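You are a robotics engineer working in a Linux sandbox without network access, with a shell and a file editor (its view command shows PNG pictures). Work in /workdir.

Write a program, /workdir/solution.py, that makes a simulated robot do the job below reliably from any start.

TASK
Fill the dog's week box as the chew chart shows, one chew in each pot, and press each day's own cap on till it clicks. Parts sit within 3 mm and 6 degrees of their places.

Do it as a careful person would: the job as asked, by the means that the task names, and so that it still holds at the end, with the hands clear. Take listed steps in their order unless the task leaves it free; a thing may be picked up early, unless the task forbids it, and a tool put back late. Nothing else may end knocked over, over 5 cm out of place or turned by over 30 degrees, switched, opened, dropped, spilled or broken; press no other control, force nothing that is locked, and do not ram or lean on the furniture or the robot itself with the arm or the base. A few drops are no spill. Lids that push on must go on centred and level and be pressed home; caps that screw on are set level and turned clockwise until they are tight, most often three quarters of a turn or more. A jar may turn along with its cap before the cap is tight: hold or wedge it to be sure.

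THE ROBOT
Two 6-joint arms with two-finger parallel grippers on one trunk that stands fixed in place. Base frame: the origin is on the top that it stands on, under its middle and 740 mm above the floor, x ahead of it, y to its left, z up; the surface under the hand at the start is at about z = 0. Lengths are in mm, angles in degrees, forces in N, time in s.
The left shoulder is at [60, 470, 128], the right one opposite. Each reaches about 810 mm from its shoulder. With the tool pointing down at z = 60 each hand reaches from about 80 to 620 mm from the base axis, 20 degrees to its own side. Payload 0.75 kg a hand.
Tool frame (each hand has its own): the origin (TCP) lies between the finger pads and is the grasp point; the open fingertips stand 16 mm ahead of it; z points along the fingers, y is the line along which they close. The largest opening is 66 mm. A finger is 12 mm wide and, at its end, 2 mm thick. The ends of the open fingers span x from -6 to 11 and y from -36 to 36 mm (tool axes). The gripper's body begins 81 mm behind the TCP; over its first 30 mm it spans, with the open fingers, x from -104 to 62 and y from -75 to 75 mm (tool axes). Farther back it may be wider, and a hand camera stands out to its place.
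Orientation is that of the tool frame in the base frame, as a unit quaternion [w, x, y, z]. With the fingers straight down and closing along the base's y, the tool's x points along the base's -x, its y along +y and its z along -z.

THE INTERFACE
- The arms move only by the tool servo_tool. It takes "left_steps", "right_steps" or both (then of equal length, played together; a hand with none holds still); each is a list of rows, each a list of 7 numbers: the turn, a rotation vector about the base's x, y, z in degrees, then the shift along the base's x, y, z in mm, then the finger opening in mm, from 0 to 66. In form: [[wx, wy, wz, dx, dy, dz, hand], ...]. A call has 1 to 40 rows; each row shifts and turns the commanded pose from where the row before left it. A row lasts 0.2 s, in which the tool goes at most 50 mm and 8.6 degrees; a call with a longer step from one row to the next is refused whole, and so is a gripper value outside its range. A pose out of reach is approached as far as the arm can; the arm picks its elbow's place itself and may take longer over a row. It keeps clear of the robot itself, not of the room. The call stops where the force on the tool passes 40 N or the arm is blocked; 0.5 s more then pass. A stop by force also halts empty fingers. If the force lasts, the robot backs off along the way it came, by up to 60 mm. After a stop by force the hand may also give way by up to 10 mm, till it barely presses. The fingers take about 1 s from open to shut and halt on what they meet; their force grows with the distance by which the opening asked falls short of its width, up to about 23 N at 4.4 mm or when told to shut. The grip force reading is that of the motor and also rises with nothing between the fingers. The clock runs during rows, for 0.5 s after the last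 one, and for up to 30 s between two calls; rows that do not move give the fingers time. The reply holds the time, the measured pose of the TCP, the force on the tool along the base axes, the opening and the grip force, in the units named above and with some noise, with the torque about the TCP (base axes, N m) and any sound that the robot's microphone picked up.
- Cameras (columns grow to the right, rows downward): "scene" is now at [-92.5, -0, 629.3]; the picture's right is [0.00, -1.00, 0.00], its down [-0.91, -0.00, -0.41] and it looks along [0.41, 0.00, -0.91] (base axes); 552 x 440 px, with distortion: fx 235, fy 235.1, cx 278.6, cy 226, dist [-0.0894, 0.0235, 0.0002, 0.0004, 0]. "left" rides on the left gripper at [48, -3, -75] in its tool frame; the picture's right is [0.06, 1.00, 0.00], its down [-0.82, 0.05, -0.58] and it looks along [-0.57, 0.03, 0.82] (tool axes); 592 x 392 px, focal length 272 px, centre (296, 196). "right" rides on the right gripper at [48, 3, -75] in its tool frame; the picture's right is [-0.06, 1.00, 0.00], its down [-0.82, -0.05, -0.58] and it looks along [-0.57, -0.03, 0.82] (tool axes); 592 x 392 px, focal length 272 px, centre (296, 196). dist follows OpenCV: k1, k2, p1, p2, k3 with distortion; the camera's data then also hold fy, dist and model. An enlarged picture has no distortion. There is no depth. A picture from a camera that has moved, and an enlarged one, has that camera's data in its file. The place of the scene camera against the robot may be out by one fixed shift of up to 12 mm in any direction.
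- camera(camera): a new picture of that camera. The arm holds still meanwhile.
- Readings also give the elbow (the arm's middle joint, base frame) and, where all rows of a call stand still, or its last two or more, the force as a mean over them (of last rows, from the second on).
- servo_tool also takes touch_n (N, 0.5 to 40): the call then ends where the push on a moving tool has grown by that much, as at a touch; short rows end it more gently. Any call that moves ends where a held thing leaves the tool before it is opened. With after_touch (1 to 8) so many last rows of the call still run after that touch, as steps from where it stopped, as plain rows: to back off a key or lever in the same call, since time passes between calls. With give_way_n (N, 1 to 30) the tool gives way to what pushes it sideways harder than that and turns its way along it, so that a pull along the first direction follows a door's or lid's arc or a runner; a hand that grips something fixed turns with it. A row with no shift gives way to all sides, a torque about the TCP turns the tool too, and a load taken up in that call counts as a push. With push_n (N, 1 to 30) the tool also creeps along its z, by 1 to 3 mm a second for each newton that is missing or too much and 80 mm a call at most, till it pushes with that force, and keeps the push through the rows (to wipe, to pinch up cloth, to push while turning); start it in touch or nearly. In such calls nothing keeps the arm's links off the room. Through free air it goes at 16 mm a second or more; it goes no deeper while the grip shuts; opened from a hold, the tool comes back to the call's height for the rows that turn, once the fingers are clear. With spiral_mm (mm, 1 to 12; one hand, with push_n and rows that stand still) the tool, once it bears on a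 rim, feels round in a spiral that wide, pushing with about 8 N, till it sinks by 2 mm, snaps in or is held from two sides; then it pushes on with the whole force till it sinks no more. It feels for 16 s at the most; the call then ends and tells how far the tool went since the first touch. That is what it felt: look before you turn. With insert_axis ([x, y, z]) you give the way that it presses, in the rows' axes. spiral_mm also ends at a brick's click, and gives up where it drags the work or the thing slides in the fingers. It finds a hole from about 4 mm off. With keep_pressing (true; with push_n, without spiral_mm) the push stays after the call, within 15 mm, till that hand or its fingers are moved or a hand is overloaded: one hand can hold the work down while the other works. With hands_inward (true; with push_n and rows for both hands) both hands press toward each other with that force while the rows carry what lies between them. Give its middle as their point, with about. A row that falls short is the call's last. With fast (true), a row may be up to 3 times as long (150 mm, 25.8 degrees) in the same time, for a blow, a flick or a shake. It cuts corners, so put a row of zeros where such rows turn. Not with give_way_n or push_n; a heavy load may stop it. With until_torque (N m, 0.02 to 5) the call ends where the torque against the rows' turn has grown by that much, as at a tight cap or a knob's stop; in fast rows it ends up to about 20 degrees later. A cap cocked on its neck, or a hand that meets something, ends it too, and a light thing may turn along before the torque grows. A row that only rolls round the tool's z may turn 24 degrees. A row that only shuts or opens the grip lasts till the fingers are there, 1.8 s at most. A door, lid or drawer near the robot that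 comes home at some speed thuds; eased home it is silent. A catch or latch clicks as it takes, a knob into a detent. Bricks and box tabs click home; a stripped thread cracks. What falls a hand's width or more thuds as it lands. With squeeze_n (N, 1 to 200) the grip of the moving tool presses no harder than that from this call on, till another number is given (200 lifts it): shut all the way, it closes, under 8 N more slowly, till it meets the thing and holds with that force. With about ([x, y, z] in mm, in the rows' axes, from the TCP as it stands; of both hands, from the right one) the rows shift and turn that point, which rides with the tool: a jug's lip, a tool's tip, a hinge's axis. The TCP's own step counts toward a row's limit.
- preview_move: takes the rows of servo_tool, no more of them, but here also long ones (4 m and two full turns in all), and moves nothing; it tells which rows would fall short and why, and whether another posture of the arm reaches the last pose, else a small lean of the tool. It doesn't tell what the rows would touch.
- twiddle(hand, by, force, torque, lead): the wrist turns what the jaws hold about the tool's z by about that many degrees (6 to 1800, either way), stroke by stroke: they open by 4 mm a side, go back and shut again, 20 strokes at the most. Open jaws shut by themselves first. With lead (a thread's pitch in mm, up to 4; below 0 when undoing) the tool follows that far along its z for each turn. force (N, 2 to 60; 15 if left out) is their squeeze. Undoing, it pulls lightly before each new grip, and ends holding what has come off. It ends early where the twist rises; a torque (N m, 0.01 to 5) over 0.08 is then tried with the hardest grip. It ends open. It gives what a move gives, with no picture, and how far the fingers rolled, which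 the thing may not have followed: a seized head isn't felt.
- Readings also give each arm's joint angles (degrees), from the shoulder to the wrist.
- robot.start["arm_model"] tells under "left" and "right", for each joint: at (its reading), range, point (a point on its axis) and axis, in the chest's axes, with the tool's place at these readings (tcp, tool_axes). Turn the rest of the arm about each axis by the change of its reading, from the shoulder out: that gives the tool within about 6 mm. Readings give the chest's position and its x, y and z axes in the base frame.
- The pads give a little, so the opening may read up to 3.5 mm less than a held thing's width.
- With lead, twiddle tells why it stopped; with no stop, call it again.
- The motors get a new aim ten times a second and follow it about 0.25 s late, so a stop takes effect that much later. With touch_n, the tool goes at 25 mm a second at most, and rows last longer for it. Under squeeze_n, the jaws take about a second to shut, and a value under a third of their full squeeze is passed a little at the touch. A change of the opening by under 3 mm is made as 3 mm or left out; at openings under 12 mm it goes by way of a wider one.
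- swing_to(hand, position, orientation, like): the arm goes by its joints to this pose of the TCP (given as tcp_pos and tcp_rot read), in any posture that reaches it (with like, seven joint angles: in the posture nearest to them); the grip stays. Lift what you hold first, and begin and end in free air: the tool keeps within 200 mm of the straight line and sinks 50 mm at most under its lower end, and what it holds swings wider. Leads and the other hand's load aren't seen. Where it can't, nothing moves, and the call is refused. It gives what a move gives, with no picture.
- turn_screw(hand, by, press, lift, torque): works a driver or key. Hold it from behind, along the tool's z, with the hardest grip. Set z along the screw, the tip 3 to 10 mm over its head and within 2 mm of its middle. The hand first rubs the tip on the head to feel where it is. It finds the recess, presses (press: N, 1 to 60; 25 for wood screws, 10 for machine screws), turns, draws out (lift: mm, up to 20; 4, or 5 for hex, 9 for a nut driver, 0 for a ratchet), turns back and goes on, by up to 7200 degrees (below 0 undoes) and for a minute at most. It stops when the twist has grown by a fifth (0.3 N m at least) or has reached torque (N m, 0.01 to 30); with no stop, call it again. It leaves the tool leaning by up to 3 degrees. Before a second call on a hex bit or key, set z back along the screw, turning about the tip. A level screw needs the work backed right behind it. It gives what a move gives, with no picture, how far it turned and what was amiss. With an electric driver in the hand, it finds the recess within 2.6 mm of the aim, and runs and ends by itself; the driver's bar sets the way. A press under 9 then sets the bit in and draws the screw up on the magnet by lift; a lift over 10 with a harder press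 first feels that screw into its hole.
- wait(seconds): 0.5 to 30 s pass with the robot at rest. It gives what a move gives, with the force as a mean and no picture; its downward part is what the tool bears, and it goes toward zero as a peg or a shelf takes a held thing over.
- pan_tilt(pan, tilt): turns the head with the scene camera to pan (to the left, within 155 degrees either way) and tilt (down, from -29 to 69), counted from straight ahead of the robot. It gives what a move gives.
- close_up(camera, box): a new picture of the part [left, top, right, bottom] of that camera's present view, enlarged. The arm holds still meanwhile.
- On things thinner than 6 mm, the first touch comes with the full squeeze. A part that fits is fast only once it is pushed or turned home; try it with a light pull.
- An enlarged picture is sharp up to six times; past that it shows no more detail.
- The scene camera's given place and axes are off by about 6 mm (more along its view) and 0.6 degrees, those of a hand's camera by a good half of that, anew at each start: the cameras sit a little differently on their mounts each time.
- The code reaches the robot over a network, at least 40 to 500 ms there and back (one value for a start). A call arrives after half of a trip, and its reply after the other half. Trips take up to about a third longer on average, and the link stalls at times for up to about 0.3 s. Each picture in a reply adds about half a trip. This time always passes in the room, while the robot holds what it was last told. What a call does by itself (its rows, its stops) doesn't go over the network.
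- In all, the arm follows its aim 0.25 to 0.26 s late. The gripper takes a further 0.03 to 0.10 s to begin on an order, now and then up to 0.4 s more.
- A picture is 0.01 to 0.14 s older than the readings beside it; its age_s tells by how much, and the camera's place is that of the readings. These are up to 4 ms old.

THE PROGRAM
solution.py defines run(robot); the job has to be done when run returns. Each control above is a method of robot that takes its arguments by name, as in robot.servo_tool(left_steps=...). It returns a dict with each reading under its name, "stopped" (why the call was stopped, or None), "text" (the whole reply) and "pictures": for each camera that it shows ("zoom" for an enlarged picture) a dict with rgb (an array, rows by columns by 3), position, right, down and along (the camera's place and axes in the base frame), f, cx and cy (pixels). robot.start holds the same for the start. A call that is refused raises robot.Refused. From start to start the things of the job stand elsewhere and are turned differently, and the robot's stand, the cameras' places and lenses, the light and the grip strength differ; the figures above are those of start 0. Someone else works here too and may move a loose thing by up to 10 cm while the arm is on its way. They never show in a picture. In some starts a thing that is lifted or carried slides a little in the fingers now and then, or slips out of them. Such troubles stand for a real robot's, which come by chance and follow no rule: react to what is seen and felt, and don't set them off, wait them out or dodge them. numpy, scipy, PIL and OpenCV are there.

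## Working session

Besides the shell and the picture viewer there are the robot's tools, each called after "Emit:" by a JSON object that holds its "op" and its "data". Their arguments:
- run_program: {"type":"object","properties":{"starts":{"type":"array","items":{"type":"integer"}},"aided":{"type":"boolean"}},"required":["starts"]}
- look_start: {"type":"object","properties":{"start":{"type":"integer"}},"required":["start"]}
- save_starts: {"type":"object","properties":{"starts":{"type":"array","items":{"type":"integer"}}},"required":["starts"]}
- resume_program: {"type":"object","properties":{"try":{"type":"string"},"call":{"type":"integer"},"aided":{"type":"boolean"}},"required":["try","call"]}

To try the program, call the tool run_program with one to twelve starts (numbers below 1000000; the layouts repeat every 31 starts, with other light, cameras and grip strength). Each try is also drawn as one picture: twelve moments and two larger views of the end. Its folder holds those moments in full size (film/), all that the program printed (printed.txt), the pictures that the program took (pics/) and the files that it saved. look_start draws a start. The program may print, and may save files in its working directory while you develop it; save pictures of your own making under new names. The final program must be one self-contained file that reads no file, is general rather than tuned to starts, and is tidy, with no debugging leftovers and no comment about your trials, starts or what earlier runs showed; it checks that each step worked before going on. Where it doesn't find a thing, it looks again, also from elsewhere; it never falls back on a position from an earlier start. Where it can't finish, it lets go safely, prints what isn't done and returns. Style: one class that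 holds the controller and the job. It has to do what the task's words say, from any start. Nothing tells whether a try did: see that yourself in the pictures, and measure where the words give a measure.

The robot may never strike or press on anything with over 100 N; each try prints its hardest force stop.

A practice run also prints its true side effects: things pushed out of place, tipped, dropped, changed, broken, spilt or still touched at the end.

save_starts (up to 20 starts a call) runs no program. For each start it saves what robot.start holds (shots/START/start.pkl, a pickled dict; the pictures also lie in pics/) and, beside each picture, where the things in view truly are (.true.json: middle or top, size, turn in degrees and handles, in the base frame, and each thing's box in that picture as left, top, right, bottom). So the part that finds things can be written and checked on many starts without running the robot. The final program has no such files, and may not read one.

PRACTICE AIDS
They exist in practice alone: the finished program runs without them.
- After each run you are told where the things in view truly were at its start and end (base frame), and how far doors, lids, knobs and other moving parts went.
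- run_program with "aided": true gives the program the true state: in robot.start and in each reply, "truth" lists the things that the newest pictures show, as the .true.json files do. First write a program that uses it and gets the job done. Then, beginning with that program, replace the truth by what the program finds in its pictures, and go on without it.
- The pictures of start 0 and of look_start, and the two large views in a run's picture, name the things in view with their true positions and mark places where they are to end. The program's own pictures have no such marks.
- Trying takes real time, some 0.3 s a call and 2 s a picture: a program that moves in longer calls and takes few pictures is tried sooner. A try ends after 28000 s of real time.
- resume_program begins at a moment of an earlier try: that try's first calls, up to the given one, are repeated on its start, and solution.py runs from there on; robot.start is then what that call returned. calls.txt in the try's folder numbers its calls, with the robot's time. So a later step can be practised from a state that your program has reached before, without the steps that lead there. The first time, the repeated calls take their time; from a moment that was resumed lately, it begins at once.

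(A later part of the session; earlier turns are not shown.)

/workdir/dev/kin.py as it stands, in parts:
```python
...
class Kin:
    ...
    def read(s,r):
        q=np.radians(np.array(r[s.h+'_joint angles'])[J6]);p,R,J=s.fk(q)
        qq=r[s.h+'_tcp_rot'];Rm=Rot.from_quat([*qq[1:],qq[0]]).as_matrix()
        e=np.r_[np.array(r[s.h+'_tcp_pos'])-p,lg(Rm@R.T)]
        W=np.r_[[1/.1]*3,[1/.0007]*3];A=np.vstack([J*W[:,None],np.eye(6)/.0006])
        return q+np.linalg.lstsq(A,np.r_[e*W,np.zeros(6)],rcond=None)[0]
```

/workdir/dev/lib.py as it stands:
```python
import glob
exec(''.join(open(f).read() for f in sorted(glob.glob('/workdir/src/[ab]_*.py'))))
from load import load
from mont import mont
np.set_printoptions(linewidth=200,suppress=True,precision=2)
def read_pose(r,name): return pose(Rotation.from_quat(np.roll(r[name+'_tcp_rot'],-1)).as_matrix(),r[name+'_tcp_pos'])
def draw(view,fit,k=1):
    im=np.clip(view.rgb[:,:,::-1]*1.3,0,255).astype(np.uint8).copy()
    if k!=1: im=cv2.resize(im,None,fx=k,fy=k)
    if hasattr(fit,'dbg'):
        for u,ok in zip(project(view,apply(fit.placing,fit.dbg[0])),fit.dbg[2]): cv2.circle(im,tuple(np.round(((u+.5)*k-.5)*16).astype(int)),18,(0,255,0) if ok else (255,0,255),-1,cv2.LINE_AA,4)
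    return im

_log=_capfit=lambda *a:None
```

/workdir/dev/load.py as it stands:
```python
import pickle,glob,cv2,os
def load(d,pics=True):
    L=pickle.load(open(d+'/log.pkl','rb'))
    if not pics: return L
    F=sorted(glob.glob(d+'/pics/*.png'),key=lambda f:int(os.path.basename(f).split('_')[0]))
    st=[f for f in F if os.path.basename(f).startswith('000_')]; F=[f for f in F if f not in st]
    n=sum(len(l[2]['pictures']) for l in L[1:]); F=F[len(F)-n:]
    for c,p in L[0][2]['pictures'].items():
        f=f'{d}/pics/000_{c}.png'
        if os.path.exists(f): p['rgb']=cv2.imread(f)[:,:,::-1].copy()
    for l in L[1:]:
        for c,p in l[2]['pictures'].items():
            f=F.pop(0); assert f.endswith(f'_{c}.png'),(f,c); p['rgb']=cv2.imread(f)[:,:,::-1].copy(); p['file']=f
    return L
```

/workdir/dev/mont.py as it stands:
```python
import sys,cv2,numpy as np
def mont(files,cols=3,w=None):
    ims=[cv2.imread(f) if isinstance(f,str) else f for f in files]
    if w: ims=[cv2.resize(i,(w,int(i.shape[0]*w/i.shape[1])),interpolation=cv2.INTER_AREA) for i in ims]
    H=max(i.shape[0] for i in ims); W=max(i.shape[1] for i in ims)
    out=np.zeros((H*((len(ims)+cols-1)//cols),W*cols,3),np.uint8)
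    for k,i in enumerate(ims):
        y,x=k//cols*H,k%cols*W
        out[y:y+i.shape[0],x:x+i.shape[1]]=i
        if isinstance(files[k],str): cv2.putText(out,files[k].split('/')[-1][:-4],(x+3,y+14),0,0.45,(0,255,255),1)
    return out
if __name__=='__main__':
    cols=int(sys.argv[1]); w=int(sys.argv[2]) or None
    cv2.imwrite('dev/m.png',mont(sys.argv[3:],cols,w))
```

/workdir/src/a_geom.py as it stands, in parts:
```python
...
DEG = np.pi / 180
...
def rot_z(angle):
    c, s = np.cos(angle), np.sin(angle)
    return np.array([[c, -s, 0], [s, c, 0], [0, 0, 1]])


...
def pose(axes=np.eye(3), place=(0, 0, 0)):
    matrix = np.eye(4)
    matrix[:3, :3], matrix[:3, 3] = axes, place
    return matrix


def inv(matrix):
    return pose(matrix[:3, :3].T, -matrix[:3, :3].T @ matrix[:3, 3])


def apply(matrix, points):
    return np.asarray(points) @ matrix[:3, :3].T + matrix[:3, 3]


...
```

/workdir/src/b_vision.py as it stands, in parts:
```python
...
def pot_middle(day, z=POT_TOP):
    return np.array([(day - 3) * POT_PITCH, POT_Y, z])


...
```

Emit:
{"op": "run_program", "data": {"starts": [60,61,59,56,68,69,84,31,35,39,40,47], "aided": true}}

```text
start 60: the program ran to its end; ended at 1401 s after 664 calls; force stops 0; side effects: none; picture: runs/018_start60/film.png
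truly, at the start (base frame, mm): week box middle [352.0, -33.0, 18.0], turned -80.0 degrees; flea chew middle [187.0, 300.0, 12.0], turned -77.0 degrees; joint chew middle [230.0, 281.0, 12.0], turned -52.0 degrees; skin chew middle [173.0, 353.0, 12.0], turned -27.0 degrees; joint chew middle [216.0, 336.0, 12.0], turned -2.0 degrees; joint chew middle [271.0, 269.0, 12.0], turned 23.0 degrees; skin chew middle [198.0, 246.0, 12.0], turned 48.0 degrees; joint chew middle [249.0, 366.0, 12.0], turned 73.0 degrees; sunday cap middle [436.0, -297.0, 8.0], turned -125.0 degrees; monday cap middle [278.0, -388.0, 8.0], turned 102.0 degrees; tuesday cap middle [227.0, 74.0, 8.0], turned -67.0 degrees; wednesday cap middle [206.0, -191.0, 8.0], turned -122.0 degrees; thursday cap middle [253.0, -308.0, 8.0], turned -74.0 degrees; friday cap middle [180.0, -354.0, 8.0], turned -25.0 degrees; saturday cap middle [171.0, -70.0, 8.0], turned -63.0 degrees; chew chart middle [585.0, 29.0, 133.0], turned -93.0 degrees
truly, at the end (base frame, mm): week box middle [351.0, -32.0, 18.0], turned -80.0 degrees; sunday cap middle [340.0, 106.0, 36.0], turned -22.0 degrees; monday cap middle [348.0, 60.0, 36.0], turned -144.0 degrees; tuesday cap middle [356.0, 15.0, 36.0], turned -55.0 degrees; wednesday cap middle [363.0, -30.0, 36.0], turned -112.0 degrees; thursday cap middle [371.0, -76.0, 36.0], turned -50.0 degrees; friday cap middle [378.0, -121.0, 36.0], turned 2.0 degrees; saturday cap middle [386.0, -167.0, 36.0], turned -67.0 degrees; chew dish middle [222.0, 308.0, 6.0], turned -77.0 degrees
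The week box is filled and closed.

start 61: the program ran to its end; ended at 1207 s after 663 calls; force stops 0; side effects: none; picture: runs/018_start61/film.png
truly, at the start (base frame, mm): week box middle [340.0, 26.0, 18.0], turned -87.0 degrees; flea chew middle [217.0, 361.0, 12.0], turned -88.0 degrees; joint chew middle [254.0, 334.0, 12.0], turned -63.0 degrees; skin chew middle [213.0, 416.0, 12.0], turned -38.0 degrees; joint chew middle [252.0, 390.0, 12.0], turned -13.0 degrees; joint chew middle [292.0, 313.0, 12.0], turned 12.0 degrees; skin chew middle [216.0, 306.0, 12.0], turned 37.0 degrees; joint chew middle [290.0, 413.0, 12.0], turned 62.0 degrees; sunday cap middle [444.0, 57.0, 8.0], turned 124.0 degrees; monday cap middle [549.0, -288.0, 8.0], turned -63.0 degrees; tuesday cap middle [32.0, -191.0, 8.0], turned 129.0 degrees; wednesday cap middle [280.0, -468.0, 8.0], turned -94.0 degrees; thursday cap middle [212.0, -39.0, 8.0], turned 59.0 degrees; friday cap middle [355.0, -218.0, 8.0], turned -148.0 degrees; saturday cap middle [158.0, -286.0, 8.0], turned -155.0 degrees; chew dish middle [253.0, 362.0, 6.0], turned -88.0 degrees
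truly, at the end (base frame, mm): week box middle [340.0, 26.0, 18.0], turned -87.0 degrees; sunday cap middle [345.0, 164.0, 36.0], turned 52.0 degrees; monday cap middle [347.0, 118.0, 36.0], turned 13.0 degrees; tuesday cap middle [350.0, 72.0, 36.0], turned 42.0 degrees; wednesday cap middle [352.0, 26.0, 36.0], turned -61.0 degrees; thursday cap middle [354.0, -20.0, 36.0], turned 61.0 degrees; friday cap middle [356.0, -66.0, 36.0], turned -131.0 degrees; saturday cap middle [358.0, -112.0, 36.0], turned -152.0 degrees; chew dish middle [253.0, 362.0, 6.0], turned -88.0 degrees
The week box is filled and closed.

start 59: the program ran to its end; ended at 1183 s after 637 calls; force stops 0; side effects: none; picture: runs/018_start59/film.png
truly, at the start (base frame, mm): week box middle [330.0, -23.0, 18.0], turned -89.0 degrees; flea chew middle [185.0, 303.0, 12.0], turned -116.0 degrees; joint chew middle [205.0, 261.0, 12.0], turned -91.0 degrees; skin chew middle [207.0, 353.0, 12.0], turned -66.0 degrees; joint chew middle [229.0, 312.0, 12.0], turned -41.0 degrees; joint chew middle [228.0, 225.0, 12.0], turned -16.0 degrees; skin chew middle [158.0, 255.0, 12.0], turned 9.0 degrees; joint chew middle [274.0, 314.0, 12.0], turned 34.0 degrees; sunday cap middle [204.0, 53.0, 8.0], turned 102.0 degrees; monday cap middle [430.0, -451.0, 8.0], turned 161.0 degrees; tuesday cap middle [330.0, -295.0, 8.0], turned 161.0 degrees; wednesday cap middle [75.0, -298.0, 8.0], turned 110.0 degrees; thursday cap middle [232.0, -215.0, 8.0], turned 9.0 degrees; friday cap middle [457.0, -210.0, 8.0], turned 63.0 degrees; saturday cap middle [59.0, -159.0, 8.0], turned -133.0 degrees; chew chart middle [613.0, 17.0, 133.0], turned -90.0 degrees
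truly, at the end (base frame, mm): week box middle [330.0, -23.0, 18.0], turned -89.0 degrees; sunday cap middle [341.0, 115.0, 36.0], turned 102.0 degrees; monday cap middle [341.0, 69.0, 36.0], turned -76.0 degrees; tuesday cap middle [342.0, 23.0, 36.0], turned -166.0 degrees; wednesday cap middle [342.0, -23.0, 36.0], turned 80.0 degrees; thursday cap middle [343.0, -69.0, 36.0], turned 25.0 degrees; friday cap middle [343.0, -115.0, 36.0], turned 34.0 degrees; saturday cap middle [344.0, -161.0, 36.0], turned -177.0 degrees; chew dish middle [217.0, 287.0, 6.0], turned -116.0 degrees
The week box is filled and closed.

start 56: the program ran to its end; ended at 1144 s after 579 calls; force stops 0; side effects: none; picture: runs/018_start56/film.png
truly, at the start (base frame, mm): week box middle [336.0, -32.0, 18.0], turned -91.0 degrees; flea chew middle [154.0, 171.0, 12.0], turned -93.0 degrees; joint chew middle [189.0, 140.0, 12.0], turned -68.0 degrees; skin chew middle [155.0, 226.0, 12.0], turned -43.0 degrees; joint chew middle [191.0, 196.0, 12.0], turned -18.0 degrees; joint chew middle [225.0, 116.0, 12.0], turned 7.0 degrees; skin chew middle [149.0, 116.0, 12.0], turned 32.0 degrees; joint chew middle [232.0, 216.0, 12.0], turned 57.0 degrees; sunday cap middle [259.0, -504.0, 8.0], turned -134.0 degrees; monday cap middle [236.0, -272.0, 8.0], turned 170.0 degrees; tuesday cap middle [181.0, -33.0, 8.0], turned -149.0 degrees; wednesday cap middle [377.0, -396.0, 8.0], turned 126.0 degrees; thursday cap middle [243.0, -138.0, 8.0], turned -108.0 degrees; friday cap middle [372.0, -276.0, 8.0], turned 32.0 degrees; saturday cap middle [80.0, -89.0, 8.0], turned -39.0 degrees; chew chart middle [559.0, 45.0, 133.0], turned -107.0 degrees
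truly, at the end (base frame, mm): week box middle [336.0, -32.0, 18.0], turned -92.0 degrees; sunday cap middle [352.0, 105.0, 36.0], turned -46.0 degrees; monday cap middle [350.0, 60.0, 36.0], turned -117.0 degrees; tuesday cap middle [349.0, 14.0, 36.0], turned -135.0 degrees; wednesday cap middle [348.0, -32.0, 36.0], turned 167.0 degrees; thursday cap middle [347.0, -78.0, 36.0], turned -65.0 degrees; friday cap middle [345.0, -124.0, 36.0], turned 105.0 degrees; saturday cap middle [344.0, -170.0, 36.0], turned -25.0 degrees
The week box is filled and closed.

start 68: the program ran to its end; ended at 1042 s after 615 calls; force stops 0; side effects: none; picture: runs/018_start68/film.png
truly, at the start (base frame, mm): week box middle [273.0, 35.0, 18.0], turned -90.0 degrees; flea chew middle [237.0, 364.0, 12.0], turned -87.0 degrees; joint chew middle [275.0, 338.0, 12.0], turned -62.0 degrees; skin chew middle [232.0, 419.0, 12.0], turned -37.0 degrees; joint chew middle [271.0, 394.0, 12.0], turned -12.0 degrees; joint chew middle [313.0, 318.0, 12.0], turned 13.0 degrees; skin chew middle [237.0, 309.0, 12.0], turned 38.0 degrees; joint chew middle [309.0, 418.0, 12.0], turned 63.0 degrees; sunday cap middle [381.0, -234.0, 8.0], turned 7.0 degrees; monday cap middle [94.0, -20.0, 8.0], turned -112.0 degrees; tuesday cap middle [387.0, -331.0, 8.0], turned -13.0 degrees; wednesday cap middle [222.0, -205.0, 8.0], turned -154.0 degrees; thursday cap middle [161.0, 114.0, 8.0], turned 157.0 degrees; friday cap middle [376.0, 40.0, 8.0], turned 3.0 degrees; saturday cap middle [137.0, -217.0, 8.0], turned -29.0 degrees; chew dish middle [272.0, 366.0, 6.0], turned -87.0 degrees
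truly, at the end (base frame, mm): week box middle [273.0, 35.0, 18.0], turned -90.0 degrees; sunday cap middle [285.0, 173.0, 36.0], turned 52.0 degrees; monday cap middle [285.0, 127.0, 36.0], turned -157.0 degrees; tuesday cap middle [285.0, 81.0, 36.0], turned 2.0 degrees; wednesday cap middle [285.0, 35.0, 36.0], turned -138.0 degrees; thursday cap middle [285.0, -11.0, 36.0], turned 157.0 degrees; friday cap middle [285.0, -57.0, 36.0], turned 18.0 degrees; saturday cap middle [285.0, -103.0, 36.0], turned -28.0 degrees; chew dish middle [272.0, 366.0, 6.0], turned -87.0 degrees
Trying again: the joint chew is not where it was.
The week box is filled and closed.

start 69: the program ran to its end; ended at 1155 s after 646 calls; force stops 0; side effects: none; picture: runs/018_start69/film.png
truly, at the start (base frame, mm): week box middle [252.0, -60.0, 18.0], turned 80.0 degrees; flea chew middle [290.0, 297.0, 12.0], turned -95.0 degrees; joint chew middle [324.0, 266.0, 12.0], turned -70.0 degrees; skin chew middle [293.0, 352.0, 12.0], turned -45.0 degrees; joint chew middle [328.0, 322.0, 12.0], turned -20.0 degrees; joint chew middle [359.0, 241.0, 12.0], turned 5.0 degrees; skin chew middle [283.0, 242.0, 12.0], turned 30.0 degrees; joint chew middle [369.0, 340.0, 12.0], turned 55.0 degrees; sunday cap middle [412.0, -552.0, 8.0], turned -17.0 degrees; monday cap middle [435.0, -429.0, 8.0], turned -13.0 degrees; tuesday cap middle [115.0, -66.0, 8.0], turned -150.0 degrees; wednesday cap middle [285.0, -420.0, 8.0], turned 116.0 degrees; thursday cap middle [382.0, -195.0, 8.0], turned 149.0 degrees; friday cap middle [385.0, -89.0, 8.0], turned 161.0 degrees; saturday cap middle [79.0, -299.0, 8.0], turned 141.0 degrees; chew chart middle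 [536.0, -85.0, 133.0], turned -89.0 degrees
truly, at the end (base frame, mm): week box middle [252.0, -60.0, 18.0], turned 79.0 degrees; skin chew middle [262.0, 34.0, 22.0], turned -77.0 degrees; joint chew middle [267.0, 80.0, 22.0], turned -63.0 degrees; sunday cap middle [215.0, -193.0, 36.0], turned 61.0 degrees; monday cap middle [223.0, -148.0, 36.0], turned 51.0 degrees; tuesday cap middle [232.0, -103.0, 36.0], turned -161.0 degrees; wednesday cap middle [240.0, -58.0, 36.0], turned 166.0 degrees; thursday cap middle [248.0, -12.0, 36.0], turned 123.0 degrees; friday cap middle [257.0, 33.0, 36.0], turned -133.0 degrees; saturday cap middle [265.0, 78.0, 36.0], turned -153.0 degrees; chew dish middle [326.0, 294.0, 6.0], turned -95.0 degrees
The week box is filled and closed.

start 84: the program ran to its end; ended at 1162 s after 632 calls; force stops 0; side effects: none; picture: runs/018_start84/film.png
truly, at the start (base frame, mm): week box middle [300.0, 67.0, 18.0], turned -83.0 degrees; flea chew middle [224.0, 372.0, 12.0], turned -93.0 degrees; joint chew middle [259.0, 342.0, 12.0], turned -68.0 degrees; skin chew middle [225.0, 427.0, 12.0], turned -43.0 degrees; joint chew middle [261.0, 398.0, 12.0], turned -18.0 degrees; joint chew middle [294.0, 318.0, 12.0], turned 7.0 degrees; skin chew middle [218.0, 317.0, 12.0], turned 32.0 degrees; joint chew middle [301.0, 418.0, 12.0], turned 57.0 degrees; sunday cap middle [349.0, -215.0, 8.0], turned 81.0 degrees; monday cap middle [283.0, -324.0, 8.0], turned 5.0 degrees; tuesday cap middle [193.0, -424.0, 8.0], turned 160.0 degrees; wednesday cap middle [158.0, -225.0, 8.0], turned -38.0 degrees; thursday cap middle [266.0, -173.0, 8.0], turned -9.0 degrees; friday cap middle [77.0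, -43.0, 8.0], turned 4.0 degrees; saturday cap middle [172.0, 1.0, 8.0], turned -157.0 degrees; chew dish middle [259.0, 370.0, 6.0], turned -93.0 degrees
truly, at the end (base frame, mm): week box middle [300.0, 67.0, 18.0], turned -83.0 degrees; sunday cap middle [296.0, 205.0, 36.0], turned 131.0 degrees; monday cap middle [301.0, 159.0, 36.0], turned 46.0 degrees; tuesday cap middle [307.0, 114.0, 36.0], turned -102.0 degrees; wednesday cap middle [312.0, 68.0, 36.0], turned 28.0 degrees; thursday cap middle [317.0, 22.0, 36.0], turned 20.0 degrees; friday cap middle [323.0, -23.0, 36.0], turned 85.0 degrees; saturday cap middle [328.0, -69.0, 36.0], turned -167.0 degrees; chew dish middle [259.0, 370.0, 6.0], turned -93.0 degrees
Trying again: the right arm stopped: stopped in row 13 (right hand): the held thing left the tool; the commanded pose is now the measured one.
The week box is filled and closed.

start 31: the program ran to its end; ended at 1065 s after 625 calls; force stops 0; side effects: none; picture: runs/018_start31/film.png
truly, at the start (base frame, mm): week box middle [163.0, -16.0, 18.0], turned -87.0 degrees; flea chew middle [300.0, 313.0, 12.0], turned -120.0 degrees; joint chew middle [318.0, 270.0, 12.0], turned -95.0 degrees; skin chew middle [326.0, 361.0, 12.0], turned -70.0 degrees; joint chew middle [345.0, 319.0, 12.0], turned -45.0 degrees; joint chew middle [340.0, 233.0, 12.0], turned -20.0 degrees; skin chew middle [271.0, 266.0, 12.0], turned 5.0 degrees; joint chew middle [390.0, 319.0, 12.0], turned 30.0 degrees; sunday cap middle [477.0, -459.0, 8.0], turned -14.0 degrees; monday cap middle [301.0, -234.0, 8.0], turned 150.0 degrees; tuesday cap middle [378.0, -472.0, 8.0], turned 163.0 degrees; wednesday cap middle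 [426.0, -227.0, 8.0], turned -75.0 degrees; thursday cap middle [271.0, -73.0, 8.0], turned 32.0 degrees; friday cap middle [154.0, -282.0, 8.0], turned -75.0 degrees; saturday cap middle [341.0, -341.0, 8.0], turned -69.0 degrees; chew dish middle [331.0, 295.0, 6.0], turned -120.0 degrees
truly, at the end (base frame, mm): week box middle [163.0, -19.0, 18.0], turned -87.0 degrees; flea chew middle [167.0, 121.0, 22.0], turned 154.0 degrees; joint chew middle [174.0, -17.0, 22.0], turned -138.0 degrees; skin chew middle [173.0, 28.0, 22.0], turned -72.0 degrees; joint chew middle [169.0, 76.0, 22.0], turned -102.0 degrees; skin chew middle [180.0, -110.0, 22.0], turned -73.0 degrees; joint chew middle [176.0, -64.0, 22.0], turned -20.0 degrees; sunday cap middle [167.0, 120.0, 36.0], turned 110.0 degrees; monday cap middle [170.0, 74.0, 36.0], turned -178.0 degrees; tuesday cap middle [173.0, 28.0, 36.0], turned -118.0 degrees; wednesday cap middle [175.0, -18.0, 36.0], turned -87.0 degrees; thursday cap middle [178.0, -64.0, 36.0], turned 67.0 degrees; friday cap middle [181.0, -110.0, 36.0], turned -56.0 degrees; saturday cap middle [183.0, -156.0, 36.0], turned -35.0 degrees; chew dish middle [331.0, 295.0, 6.0], turned -120.0 degrees
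Trying again: the sunday cap is not where it was.
The week box is filled and closed.

start 35: the program ran to its end; ended at 1396 s after 680 calls; force stops 0; side effects: none; picture: runs/018_start35/film.png
truly, at the start (base frame, mm): week box middle [337.0, -49.0, 18.0], turned -89.0 degrees; flea chew middle [202.0, 271.0, 12.0], turned -58.0 degrees; joint chew middle [248.0, 266.0, 12.0], turned -33.0 degrees; skin chew middle [171.0, 317.0, 12.0], turned -8.0 degrees; joint chew middle [218.0, 314.0, 12.0], turned 17.0 degrees; joint chew middle [291.0, 267.0, 12.0], turned 42.0 degrees; skin chew middle [229.0, 223.0, 12.0], turned 67.0 degrees; joint chew middle [240.0, 353.0, 12.0], turned 92.0 degrees; sunday cap middle [439.0, -101.0, 8.0], turned -46.0 degrees; monday cap middle [212.0, -114.0, 8.0], turned 29.0 degrees; tuesday cap middle [212.0, -446.0, 8.0], turned -23.0 degrees; wednesday cap middle [586.0, -386.0, 8.0], turned -37.0 degrees; thursday cap middle [44.0, -187.0, 8.0], turned 124.0 degrees; friday cap middle [200.0, -216.0, 8.0], turned 152.0 degrees; saturday cap middle [215.0, -37.0, 8.0], turned -78.0 degrees; chew chart middle [593.0, -86.0, 133.0], turned -93.0 degrees
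truly, at the end (base frame, mm): week box middle [336.0, -49.0, 18.0], turned -90.0 degrees; sunday cap middle [347.0, 89.0, 36.0], turned 2.0 degrees; monday cap middle [347.0, 43.0, 36.0], turned 15.0 degrees; tuesday cap middle [348.0, -3.0, 36.0], turned 20.0 degrees; wednesday cap middle [348.0, -49.0, 36.0], turned 113.0 degrees; thursday cap middle [348.0, -95.0, 36.0], turned 95.0 degrees; friday cap middle [348.0, -141.0, 36.0], turned 152.0 degrees; saturday cap middle [348.0, -187.0, 36.0], turned -92.0 degrees; chew dish middle [233.0, 290.0, 6.0], turned -58.0 degrees
Trying again: the skin chew is not where it was.
The week box is filled and closed.

start 39: the program ran to its end; ended at 1202 s after 646 calls; force stops 0; side effects: none; picture: runs/018_start39/film.png
truly, at the start (base frame, mm): week box middle [284.0, -73.0, 18.0], turned -95.0 degrees; flea chew middle [227.0, 224.0, 12.0], turned -72.0 degrees; joint chew middle [271.0, 209.0, 12.0], turned -47.0 degrees; skin chew middle [208.0, 275.0, 12.0], turned -22.0 degrees; joint chew middle [252.0, 262.0, 12.0], turned 3.0 degrees; joint chew middle [313.0, 200.0, 12.0], turned 28.0 degrees; skin chew middle [243.0, 171.0, 12.0], turned 53.0 degrees; joint chew middle [282.0, 295.0, 12.0], turned 78.0 degrees; sunday cap middle [159.0, 56.0, 8.0], turned 94.0 degrees; monday cap middle [405.0, -116.0, 8.0], turned 171.0 degrees; tuesday cap middle [269.0, -340.0, 8.0], turned 49.0 degrees; wednesday cap middle [407.0, -248.0, 8.0], turned 89.0 degrees; thursday cap middle [111.0, -251.0, 8.0], turned 114.0 degrees; friday cap middle [479.0, -396.0, 8.0], turned -113.0 degrees; saturday cap middle [161.0, -90.0, 8.0], turned -134.0 degrees; chew dish middle [261.0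, 235.0, 6.0], turned -72.0 degrees
truly, at the end (base frame, mm): week box middle [283.0, -74.0, 18.0], turned -95.0 degrees; sunday cap middle [307.0, 62.0, 36.0], turned 89.0 degrees; monday cap middle [303.0, 16.0, 36.0], turned 166.0 degrees; tuesday cap middle [299.0, -29.0, 36.0], turned 89.0 degrees; wednesday cap middle [295.0, -75.0, 36.0], turned 82.0 degrees; thursday cap middle [291.0, -121.0, 36.0], turned 111.0 degrees; friday cap middle [287.0, -167.0, 36.0], turned -12.0 degrees; saturday cap middle [284.0, -213.0, 36.0], turned -155.0 degrees; chew dish middle [261.0, 235.0, 6.0], turned -72.0 degrees
The week box is filled and closed.

start 40: the program ran to its end; ended at 1098 s after 615 calls; force stops 0; side effects: none; picture: runs/018_start40/film.png
truly, at the start (base frame, mm): week box middle [356.0, -30.0, 18.0], turned -94.0 degrees; flea chew middle [207.0, 279.0, 12.0], turned -62.0 degrees; joint chew middle [253.0, 272.0, 12.0], turned -37.0 degrees; skin chew middle [179.0, 327.0, 12.0], turned -12.0 degrees; joint chew middle [226.0, 321.0, 12.0], turned 13.0 degrees; joint chew middle [296.0, 270.0, 12.0], turned 38.0 degrees; skin chew middle [231.0, 230.0, 12.0], turned 63.0 degrees; joint chew middle [250.0, 359.0, 12.0], turned 88.0 degrees; sunday cap middle [227.0, -47.0, 8.0], turned -58.0 degrees; monday cap middle [147.0, -192.0, 8.0], turned -138.0 degrees; tuesday cap middle [365.0, -258.0, 8.0], turned -166.0 degrees; wednesday cap middle [190.0, -427.0, 8.0], turned 120.0 degrees; thursday cap middle [393.0, -465.0, 8.0], turned -126.0 degrees; friday cap middle [305.0, -410.0, 8.0], turned 29.0 degrees; saturday cap middle [173.0, -354.0, 8.0], turned 0.0 degrees; chew dish middle [239.0, 296.0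, 6.0], turned -62.0 degrees
truly, at the end (base frame, mm): week box middle [356.0, -30.0, 18.0], turned -94.0 degrees; sunday cap middle [376.0, 107.0, 36.0], turned -46.0 degrees; monday cap middle [373.0, 61.0, 36.0], turned 141.0 degrees; tuesday cap middle [371.0, 15.0, 36.0], turned -157.0 degrees; wednesday cap middle [368.0, -31.0, 36.0], turned -125.0 degrees; thursday cap middle [365.0, -77.0, 36.0], turned -70.0 degrees; friday cap middle [362.0, -123.0, 36.0], turned 86.0 degrees; saturday cap middle [359.0, -169.0, 36.0], turned 12.0 degrees; chew dish middle [239.0, 296.0, 6.0], turned -62.0 degrees
The week box is filled and closed.

start 47: the program ran to its end; ended at 1246 s after 669 calls; force stops 0; side effects: none; picture: runs/018_start47/film.png
truly, at the start (base frame, mm): week box middle [327.0, -28.0, 18.0], turned -89.0 degrees; flea chew middle [194.0, 279.0, 12.0], turned -87.0 degrees; joint chew middle [232.0, 253.0, 12.0], turned -62.0 degrees; skin chew middle [189.0, 334.0, 12.0], turned -37.0 degrees; joint chew middle [228.0, 309.0, 12.0], turned -12.0 degrees; joint chew middle [270.0, 233.0, 12.0], turned 13.0 degrees; skin chew middle [195.0, 224.0, 12.0], turned 38.0 degrees; joint chew middle [266.0, 333.0, 12.0], turned 63.0 degrees; sunday cap middle [183.0, -153.0, 8.0], turned -122.0 degrees; monday cap middle [465.0, -220.0, 8.0], turned 34.0 degrees; tuesday cap middle [204.0, 32.0, 8.0], turned 117.0 degrees; wednesday cap middle [241.0, -441.0, 8.0], turned -14.0 degrees; thursday cap middle [545.0, -404.0, 8.0], turned -29.0 degrees; friday cap middle [450.0, -435.0, 8.0], turned -20.0 degrees; saturday cap middle [221.0, -276.0, 8.0], turned -4.0 degrees; chew chart middle [595.0, 81.0, 133.0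], turned -84.0 degrees
truly, at the end (base frame, mm): week box middle [327.0, -29.0, 18.0], turned -89.0 degrees; sunday cap middle [336.0, 109.0, 36.0], turned -107.0 degrees; monday cap middle [337.0, 63.0, 36.0], turned 110.0 degrees; tuesday cap middle [338.0, 17.0, 36.0], turned 132.0 degrees; wednesday cap middle [339.0, -29.0, 36.0], turned 32.0 degrees; thursday cap middle [339.0, -75.0, 36.0], turned 31.0 degrees; friday cap middle [340.0, -121.0, 36.0], turned 55.0 degrees; saturday cap middle [341.0, -167.0, 36.0], turned 12.0 degrees; chew dish middle [230.0, 281.0, 6.0], turned -87.0 degrees
Trying again: the joint chew is not where it was.
The week box is filled and closed.
```

```bash
cd /workdir && python3 dev/check.py runs/018* && python3 dev/stats.py runs/018* 2>&1 | tail -30
```

```text
start31 fjsjjsj caps {(36.0, 0)} {'snap': 7} box [] ['[566] sunday cap is not wher']
start35 fjsjjsj caps {(36.0, 0)} {'snap': 7} box [] ['[73] skin chew is not where ']
start39 fjsjjsj caps {(36.0, 0)} {'snap': 7} box [] []
start40 fjsjjsj caps {(36.0, 0)} {'snap': 7} box [] []
start47 fjsjjsj caps {(36.0, 0)} {'snap': 7} box [] ['[15] joint chew is not where']
start56 fjsjjsj caps {(36.0, 0)} {'snap': 7} box [] []
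start59 fjsjjsj caps {(36.0, 0)} {'snap': 7} box [] []
start60 fjsjjsj caps {(36.0, 0)} {'snap': 7} box [] []
start61 fjsjjsj caps {(36.0, 0)} {'snap': 7} box [] []
start68 fjsjjsj caps {(36.0, 0)} {'snap': 7} box [] ['[186] joint chew is not wher']
start69 fjsjjsj caps {(36.0, 0)} {'snap': 7} box [] []
start84 fjsjjsj caps {(36.0, 0)} {'snap': 7} box [] ['[505] right arm stopped: sto']
018_start31 snap at [16, 20, 24, 12, 20, 16, 16]
018_start35 snap at [20, 24, 24, 12, 20, 20, 16]
018_start39 snap at [20, 24, 8, 24, 12, 24, 12]
018_start40 snap at [16, 16, 16, 28, 24, 20, 20]
018_start47 snap at [12, 12, 12, 8, 16, 24, 12]
018_start56 snap at [20, 16, 20, 12, 8, 12, 8]
018_start59 snap at [12, 16, 12, 24, 12, 12, 20]
018_start60 snap at [16, 20, 24, 24, 20, 16, 20]
018_start61 snap at [16, 24, 20, 28, 20, 12, 20]
018_start68 snap at [20, 20, 24, 20, 24, 12, 16]
018_start69 snap at [12, 20, 16, 20, 20, 12, 12]
018_start84 snap at [24, 24, 12, 12, 20, 16, 20]
{('-', '-'): 466, ('j', 'j'): 351, ('s', 's'): 173, ('f', 'f'): 94}
at grip 194 -2.6 -1.6 -1.1 0.3 1.1 1.7 3.3 | -3.2 -1.6 -0.9 0.1 1.0 1.4 2.0 | -0.8 -0.4 -0.0 0.7 1.2 1.9 4.7
at release 84 -2.0 -1.9 -1.4 -0.1 1.1 1.6 1.8 | -2.7 -2.0 -1.3 -0.1 1.1 1.9 2.8 | 26.6 27.3 28.2 30.1 31.6 33.1 34.2
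engaged 89 -1.8 -1.1 -0.6 0.1 0.6 0.8 4.2 | -0.9 -0.9 -0.8 -0.2 0.4 0.7 1.0 | 30.4 30.6 31.0 31.8 34.4 36.1 36.6 | 0.1 0.3 0.5 1.0 2.9 4.5 5.7
fit cap 187 0.00 0.64 0.74 0.86 0.96 0.98 0.99
fit flea 96 0.70 0.73 0.81 0.96 1.00 1.00 1.00
fit join 357 0.00 0.45 0.79 0.93 1.00 1.00 1.00
fit skin 205 0.00 0.35 0.79 0.94 1.00 1.00 1.00
fit wood 1199 0.68 0.75 0.80 0.89 0.96 0.99 1.00
scene fit grey 210 0.65 0.65 0.66 0.69 0.70 0.70 0.71
scene fit wood 210 0.63 0.65 0.70 0.81 0.91 0.95 0.95
seat 84 -0.7 -0.6 -0.4 0.2 0.5 0.7 0.9 | -1.0 -0.7 -0.5 -0.2 0.1 0.3 0.3 | -0.7 -0.5 -0.2 0.3 1.1 1.2 1.6 | 0.1 0.2 0.2 0.5 1.0 1.4 1.4
snap place 84 -1.9 -1.9 -0.9 0.2 1.4 3.3 4.9 | -1.9 -1.1 -0.4 0.3 1.2 1.7 2.3 | 44.0 44.5 44.9 45.5 46.5 47.2 48.2
```

```bash
cd /workdir && grep -n -B14 -A14 TROUBLE runs/018_start84/dev.txt | cut -c1-200; cat dev/hist.py; cat dev/seq.py
```

```text
393-[488] route 14 cost 1.4 least 0.0
394-[495] scene fit wood 0.84
395-[495] scene fit grey 0.65
396-[495] SURVEY box [298.08  65.47] -83.81 pots fj----- filled [0, 1, 2, 3, 4, 5, 6] capped [2, 3, 4, 5, 6] loose sun(341,-215) mon(275,-323)
397-[495] plan 1 monday cap 3.11 right [ 275.22 -323.25    9.5     0.52    0.  ] [180.     0.     9.5    1.57   0.  ] False
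398-[495] route 9 cost 0.9 least 0.0
399-[497] fit monday 0.89
400-[499] fit monday 0.85
401-[500] line_up [2.23 0.78]
402-[501] line_up [-0.43 -0.68]
403-[502] at grip [ 1.07 -0.53  1.15]
404-[504] route 15 cost 1.5 least 0.0
405-[505] STOPPED stopped in row 13 (right hand): the held thing left the tool; the commanded pose is now the measured one
406-[505] TEXT stopped in row 13 (right hand): the held thing left the tool; the commanded pose is now the measured one
407:[505] TROUBLE the right arm stopped: stopped in row 13 (right hand): the held thing left the tool; the commanded pose is now the measured one
408-[508] route 16 cost 1.6 least 0.0
409-[515] scene fit wood 0.84
410-[515] scene fit grey 0.66
411-[515] SURVEY box [298.07  65.47] -83.81 pots fj----- filled [0, 1, 2, 3, 4, 5, 6] capped [2, 3, 4, 5, 6] loose sun(341,-215) mon(206,-121)
412-[515] plan 1 monday cap 1.85 left [ 206.77 -121.3     9.5    -1.31    0.35] [299.38 158.15  38.5   -1.46   0.35] True
413-[515] route 20 cost 2.3 least 0.2
414-[517] fit monday 0.88
415-[519] fit monday 0.86
416-[520] line_up [0.14 0.64]
417-[523] at grip [0.62 1.14 0.9 ]
418-[525] route 15 cost 3.4 least 0.1
419-[527] capfit monday 0.74 0.98 moved [0.06 0.17 0.27] 0.5
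420-[527] fit wood 0.84
421-[529] capfit monday 0.74 0.98 moved [-0.04  0.11  0.02] 0.43
# hist.py run key first last : when the truth of things with this name changes
import sys
from lib import *
L=load(sys.argv[1],False);seen=[];a,b=int(sys.argv[3]),int(sys.argv[4])
for n,l in enumerate(L[:b+1]):
    for t in l[2].get('truth',[]):
        if sys.argv[2] in t['name']:
            k=(*t['centre'],t['tilt'])
            if not any(np.abs(np.subtract(k,s)).max()<3 for s in seen):
                seen.append(k)
                if n>=a: print(n,t['name'][:3],*map(int,t['centre']),'t%d'%t['tilt'],end='; ')
print()
# seq.py run first last : log lines, forces and the held cap's truth between two calls
import sys,re
from lib import *
d,a,b=sys.argv[1],int(sys.argv[2]),int(sys.argv[3]);L=load(d,False);T={}
for l in open(d+'/dev.txt'):
    m=re.match(r'\[(\d+)\] (.*)',l)
    if m and not m[2].startswith(('fit wood','scene fit','route')): T.setdefault(int(m[1]),[]).append(re.sub(r'\s+',' ',m[2])[:95])
key=sys.argv[4] if len(sys.argv)>4 else None
for n in range(a,b+1):
    c,k,r,_=L[n];s=''
    if c=='servo_tool':
        arm='left' if 'left_steps' in k else 'right';s=f"{len(k[arm+'_steps'])}r p={np.array(r[arm+'_tcp_pos'])} F={np.array(r[arm+'_force']).round()} w={r[arm+'_gripper_width']}"
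    elif key:
        s=' '.join(f"T{t['centre']} t{t['tilt']}" for t in r.get('truth',[]) if key in t['name'])
    if s or n in T: print(n,re.sub(r'\s+',' ',s),'|'.join(T.get(n,[])))
```

```bash
cd /workdir && cat > dev/inpot.py <<'EOF'
# inpot.py rundirs : where the chews lie in their pots, by the truth
import sys,re
from lib import *
out=[]
for d in sys.argv[1:]:
    L=load(d,False);pots={}
    for n,l in enumerate(L):
        T=l[2].get('truth',[])
        b=[t for t in T if t['name']=='week box']
        if not b: continue
        box=pose(rot_z(b[0]['yaw']*DEG),[*b[0]['centre'][:2],0])
        for t in T:
            p=apply(inv(box),t['centre']);k=int(round(p[0]/46))+3
            if t['name'].endswith('chew') and 0<=k<7 and np.hypot(*(p-pot_middle(k))[:2])<9 and p[2]<26: pots.setdefault(k,[]).append((t['name'][0],*(p-pot_middle(k))[:2],t['tilt']))
    print(d[9:],' '.join(f"{v[0][0]}{np.hypot(*v[0][1:3]):.1f}/{np.hypot(*v[-1][1:3]):.1f}"+(f"t{v[-1][3]}" if v[-1][3] else '') for k,v in sorted(pots.items())))
    out+=[np.hypot(*v[-1][1:3]) for v in pots.values()]
print(np.percentile(out,[10,50,75,90,99]).round(1),(np.array(out)>3).mean())
EOF
python3 dev/inpot.py runs/017* runs/018*; cat start0/pics/000_scene.json | head -30; ls start0/pics; python3 - <<'EOF'
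import json
print(open('/workdir/shots/0/pics/000_scene.true.json').read()[:1800])
EOF
```

```text
start33 f4.3/5.6 j3.3/4.9 s3.2/3.5 j1.1/1.2 j1.4/1.4 s1.9/1.2 j1.3/2.8
start34 f1.4/2.3 j0.7/1.1 s1.3/1.3 j0.4/0.4 j0.8/1.2 s5.0/5.0 j4.0/3.8
start36 f0.7/0.7 j1.2/1.2 s1.7/1.9 j2.2/3.1 j1.5/1.5 s1.1/2.1 j2.1/1.1
start38 f6.3/4.6 j3.0/2.5 s0.4/0.4 j4.4/3.7 j2.7/1.9 s1.2/1.3 j2.3/1.4
start42 f0.9/1.3 j1.6/2.6 s0.9/1.9 j2.2/2.0 j4.3/4.1 s1.8/1.3 j1.5/5.6
start43 f4.1/3.1 j2.0/2.0 s3.6/2.7 j0.8/0.8 j2.8/2.7 s4.0/3.2 j2.1/2.1
start44 f4.0/2.7 j2.1/1.6 s2.4/2.8 j0.9/0.9 j2.1/2.1 s1.4/1.4 j0.7/0.7
start46 f4.2/3.5 j3.8/2.9 s1.0/1.0 j2.6/2.6 j1.9/1.9 s2.2/2.2 j1.8/1.3
start50 f2.6/2.6 j1.8/1.8 s1.5/1.5 j0.7/1.1 j1.3/0.5 s3.3/3.3 j4.3/4.0
start53 f3.6/2.8 j2.3/1.3 s1.7/1.7 j2.3/2.1 j1.3/2.4 s1.0/4.2 j1.6/0.1t90
start55 f3.0/3.0 j0.5/0.6 s2.3/1.4 j1.3/0.7 j3.0/3.1 s1.0/1.2 j2.4/2.4
start57 f3.6/2.9 j2.5/1.8 s2.8/1.4 j0.7/0.5 j1.6/1.2 s1.5/1.2 j1.5/1.7
start31 f1.6/1.6 j1.6/2.6 s1.2/1.2 j0.5/1.4 j0.7/0.8 s0.9/0.9 j1.7/1.5
start35 f1.6/1.3 j1.6/1.6 s3.0/3.0 j1.0/1.0 j1.0/1.0 s1.0/1.0 j2.1/2.1
start39 f2.0/2.0 j3.7/3.7 s1.3/1.3 j2.3/2.3 j1.3/1.7 s1.6/1.6 j5.9/6.6
start40 f3.3/2.3 j1.0/1.2 s0.5/0.5 j1.1/0.3 j2.6/1.9 s1.4/1.4 j1.7/1.7
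start47 f1.5/1.5 j1.2/1.4 s1.3/0.5 j2.2/2.6 j2.6/2.0 s1.2/0.2 j2.3/2.3
start56 f4.1/4.1 j1.6/1.6 s3.2/2.2 j1.6/1.4 j3.4/3.4 s3.7/2.7 j2.7/2.7
start59 f0.9/0.9 j2.3/2.4 s1.7/1.7 j2.8/2.8 j3.0/3.0 s4.1/3.9 j3.5/3.0
start60 f2.3/2.2 j2.9/3.9 s0.7/1.1 j1.4/2.1 j1.2/1.2 s1.8/2.4 j2.3/3.2
start61 f0.6/0.6 j0.7/0.7 s2.7/2.7 j0.7/0.7 j1.4/1.4 s3.9/3.9 j5.6/6.6
start68 f2.4/2.4 j4.0/3.4 s1.2/0.7 j2.0/1.6 j2.0/1.0 s4.4/4.4 j3.1/2.1
start69 f3.2/3.7 j2.0/2.9 s2.9/2.9 j0.8/0.8 j3.0/3.0 s3.9/3.9 j2.4/2.4
start84 f1.4/1.4 j0.3/0.3 s2.6/2.6 j2.3/2.3 j1.4/1.4 s1.4/1.4 j2.1/2.1
[0.7 1.9 2.8 3.8 5.9] 0.19047619047619047
{"position": [-92.5, -0.0, 629.3], "right": [0.0001, -1.0, 0.0], "down": [-0.9098, -0.0001, -0.415], "along": [0.415, 0.0, -0.9098], "f": 235.0, "cx": 278.6, "cy": 226.0, "fy": 235.1, "dist": [-0.0894, 0.0235, 0.0002, 0.0004, 0], "model": "radial", "age_s": 0.107}000_left.json
000_left.png
000_right.json
000_right.png
000_scene.json
000_scene.png
{"time_s": 0.0, "things": [{"name": "week box", "centre": [163.0, -16.0, 18.0], "size": [340.0, 85.0, 36.0], "yaw": -87.0, "tilt": 0, "foot_top_z": [0.0, 36.0], "box": [223, 219, 348, 254]}, {"name": "flea chew", "centre": [300.0, 313.0, 12.0], "size": [20.0, 20.0, 16.0], "yaw": -120.0, "tilt": 0, "foot_top_z": [4.0, 20.0], "box": [174, 190, 181, 197]}, {"name": "joint chew", "centre": [318.0, 270.0, 12.0], "size": [18.0, 18.0, 16.0], "yaw": -95.0, "tilt": 0, "foot_top_z": [4.0, 20.0], "box": [189, 184, 196, 192]}, {"name": "skin chew", "centre": [326.0, 361.0, 12.0], "size": [19.0, 17.0, 16.0], "yaw": -70.0, "tilt": 0, "foot_top_z": [4.0, 20.0], "box": [161, 183, 168, 190]}, {"name": "joint chew", "centre": [345.0, 319.0, 12.0], "size": [18.0, 18.0, 16.0], "yaw": -45.0, "tilt": 0, "foot_top_z": [4.0, 20.0], "box": [175, 178, 182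, 185]}, {"name": "joint chew", "centre": [340.0, 233.0, 12.0], "size": [18.0, 18.0, 16.0], "yaw": -20.0, "tilt": 0, "foot_top_z": [4.0, 20.0], "box": [202, 179, 209, 186]}, {"name": "skin chew", "centre": [271.0, 266.0, 12.0], "size": [19.0, 17.0, 16.0], "yaw": 5.0, "tilt": 0, "foot_top_z": [4.0, 20.0], "box": [188, 198, 195, 206]}, {"name": "joint chew", "centre": [390.0, 319.0, 12.0], "size": [18.0, 18.0, 16.0], "yaw": 30.0, "tilt": 0, "foot_top_z": [4.0, 20.0], "box": [178, 166, 185, 173]}, {"name": "sunday cap", "centre": [477.0, -459.0, 8.0], "size": [43.0, 43.0, 16.0], "yaw": -14.0, "tilt": 0, "foot_top_z": [0.0, 16.0], "box": [405, 145, 419, 159]}, {"name": "monday cap", "centre": [301.0, -234.0, 8.0], "size": [43.0, 43.0, 16.0], "yaw": 150.0, "tilt": 0, "foot_top_z": [0.0, 16.0], "box": [349, 187, 364, 202]}, {"name": "tuesday cap", "centre": [378.0, -472.0, 8.0], "size": [43.0, 43.0, 16.0], "yaw": 163.0, "tilt": 0, "foot_top_z": [0.0, 
```

View /workdir/start0/pics/000_scene.png

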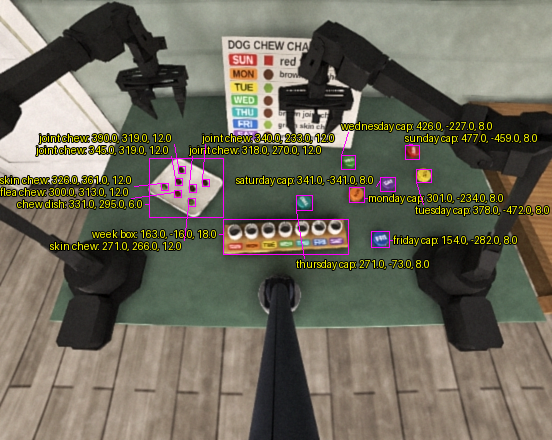

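```bash
cd /workdir && cat dev/lib.py dev/rec.py dev/full.py | head -120
```

```text
import glob
exec(''.join(open(f).read() for f in sorted(glob.glob('/workdir/src/[ab]_*.py'))))
from load import load
from mont import mont
np.set_printoptions(linewidth=200,suppress=True,precision=2)
def read_pose(r,name): return pose(Rotation.from_quat(np.roll(r[name+'_tcp_rot'],-1)).as_matrix(),r[name+'_tcp_pos'])
def draw(view,fit,k=1):
    im=np.clip(view.rgb[:,:,::-1]*1.3,0,255).astype(np.uint8).copy()
    if k!=1: im=cv2.resize(im,None,fx=k,fy=k)
    if hasattr(fit,'dbg'):
        for u,ok in zip(project(view,apply(fit.placing,fit.dbg[0])),fit.dbg[2]): cv2.circle(im,tuple(np.round(((u+.5)*k-.5)*16).astype(int)),18,(0,255,0) if ok else (255,0,255),-1,cv2.LINE_AA,4)
    return im

_log=_capfit=lambda *a:None

import pickle as _pk, os as _os, time as _time, traceback as _tb
_OUT=open('dev.txt','w')
np.set_printoptions(linewidth=220,suppress=True,precision=2)
def _log(*a): print(f'[{len(_R.log)-1}]',*[round(float(x),2) if isinstance(x,(float,np.floating)) else x for x in a],file=_OUT,flush=True)
log=_log
class _Rec:
    def __init__(s,robot):
        global _R; _R=s
        s._r=robot; s.start=robot.start; s.Refused=robot.Refused; s.log=[('start',{},s._strip(robot.start),'')]; s.tag=''; s.truth={}; s.now=[]; s._t(robot.start)
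    def _t(s,r):
        if r.get('truth'): s.now=r['truth']; s.truth.update({t['name']:t for t in r['truth']})
    def _strip(s,r):
        r=dict(r); r['pictures']={c:{k:v for k,v in p.items() if k!='rgb'} for c,p in r.get('pictures',{}).items()}; return r
    def __getattr__(s,n):
        f=getattr(s._r,n)
        def g(**k):
            r=f(**k); s.log.append((n,k,s._strip(r),s.tag)); s._t(r)
            if r.get('stopped'): log('STOPPED',r['stopped'])
            if r.get('heard'): log('SOUND',r['heard'])
            if n=='servo_tool':
                for l in r.get('text','').split('\n'):
                    if ':' not in l[:28] and l.strip() and 'joints allow' not in l: log('TEXT',l[:200])
            return r
        return g
    def save(s): _pk.dump(s.log,open('log.pkl','wb'))
_fit=fit_outline;_N=[0];_FITS=[]
def fit_outline(view,parts,*a,**k):
    _DBG[:]=[];f=_fit(view,parts,*a,**k);n=len(_R.log)-1;_N[0]+=1;_R.fit=f
    if view.size[0]>1000: return f
    _FITS.append((n,view.pose,parts[0][1],a,f))
    im=(255*np.clip(view.rgb[:,:,::-1]/230,0,1)**.7).astype(np.uint8).copy()
    if _DBG:
        for u,ok in zip(project(view,apply(f.placing,_DBG[0])),_DBG[2]): cv2.circle(im,tuple(np.round(u*16).astype(int)),16,(0,255,0) if ok else (255,0,255),-1,cv2.LINE_AA,4)
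    cv2.putText(im,f'{n} {parts[0][1]} {f.share:.2f}',(4,18),0,.6,(0,255,255),2)
    cv2.imwrite(f'fit_{n:04d}_{_N[0]:04d}.jpg',im,[1,80]);log('fit',parts[0][1],f.share)
    return f
def _surveyed(s,view):
    n=len(_R.log)-1;im=np.clip(view.rgb[:,:,::-1],0,255).astype(np.uint8).copy()
    for t in s.loose:
        u=project(view,apply(inv(view.pose),t.pose[:3,3]+(0,0,10))).astype(int);cv2.putText(im,t.colour[:3],tuple(u+(12,-12)),0,.5,(0,255,255),1)
    cv2.imwrite(f'sv_{n:04d}.jpg',im,[1,85])
    log('SURVEY box',s.box.pose[:2,3],yaw_of(s.box.pose)/DEG,'pots',''.join((s.chew_in_pot(view,d) or '-')[0] for d in range(7)),'filled',sorted(s.filled),'capped',sorted(s.capped),'loose',' '.join('%s(%d,%d)'%(t.colour[:3],*t.pose[:2,3]) for t in s.loose))

def _capfit(view,colour,expected,placing,edges,within):
    n=len(_R.log)-1;_N[0]+=1;d=inv(expected)@placing
    im=(255*np.clip(view.rgb[:,:,::-1]/230,0,1)**.7).astype(np.uint8).copy()
    for u in project(view,apply(placing,np.vstack([ring(20,16,32),ring(21.5,0,32)]))): cv2.circle(im,tuple(np.round(u*16).astype(int)),14,(0,255,255),-1,cv2.LINE_AA,4)
    cv2.putText(im,f'{n} {colour} {edges:.2f} {within:.2f}',(4,18),0,.6,(0,255,255),2)
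    cv2.imwrite(f'fit_{n:04d}_{_N[0]:04d}.jpg',im,[1,80]);log('capfit',colour,edges,within,'moved',d[:3,3],tilt_of(d)/DEG)
def run(robot):
    robot=_Rec(robot);t=_time.time();job=WeekBoxJob(robot)
    try: job.work()
    except Exception: log('CRASH',_tb.format_exc());print(_tb.format_exc()[-600:])
    finally: log('END calls',len(robot.log),'real',_time.time()-t,'sim',job.reply['time_s']);robot.save();_pk.dump(_FITS,open('fits.pkl','wb'))
```

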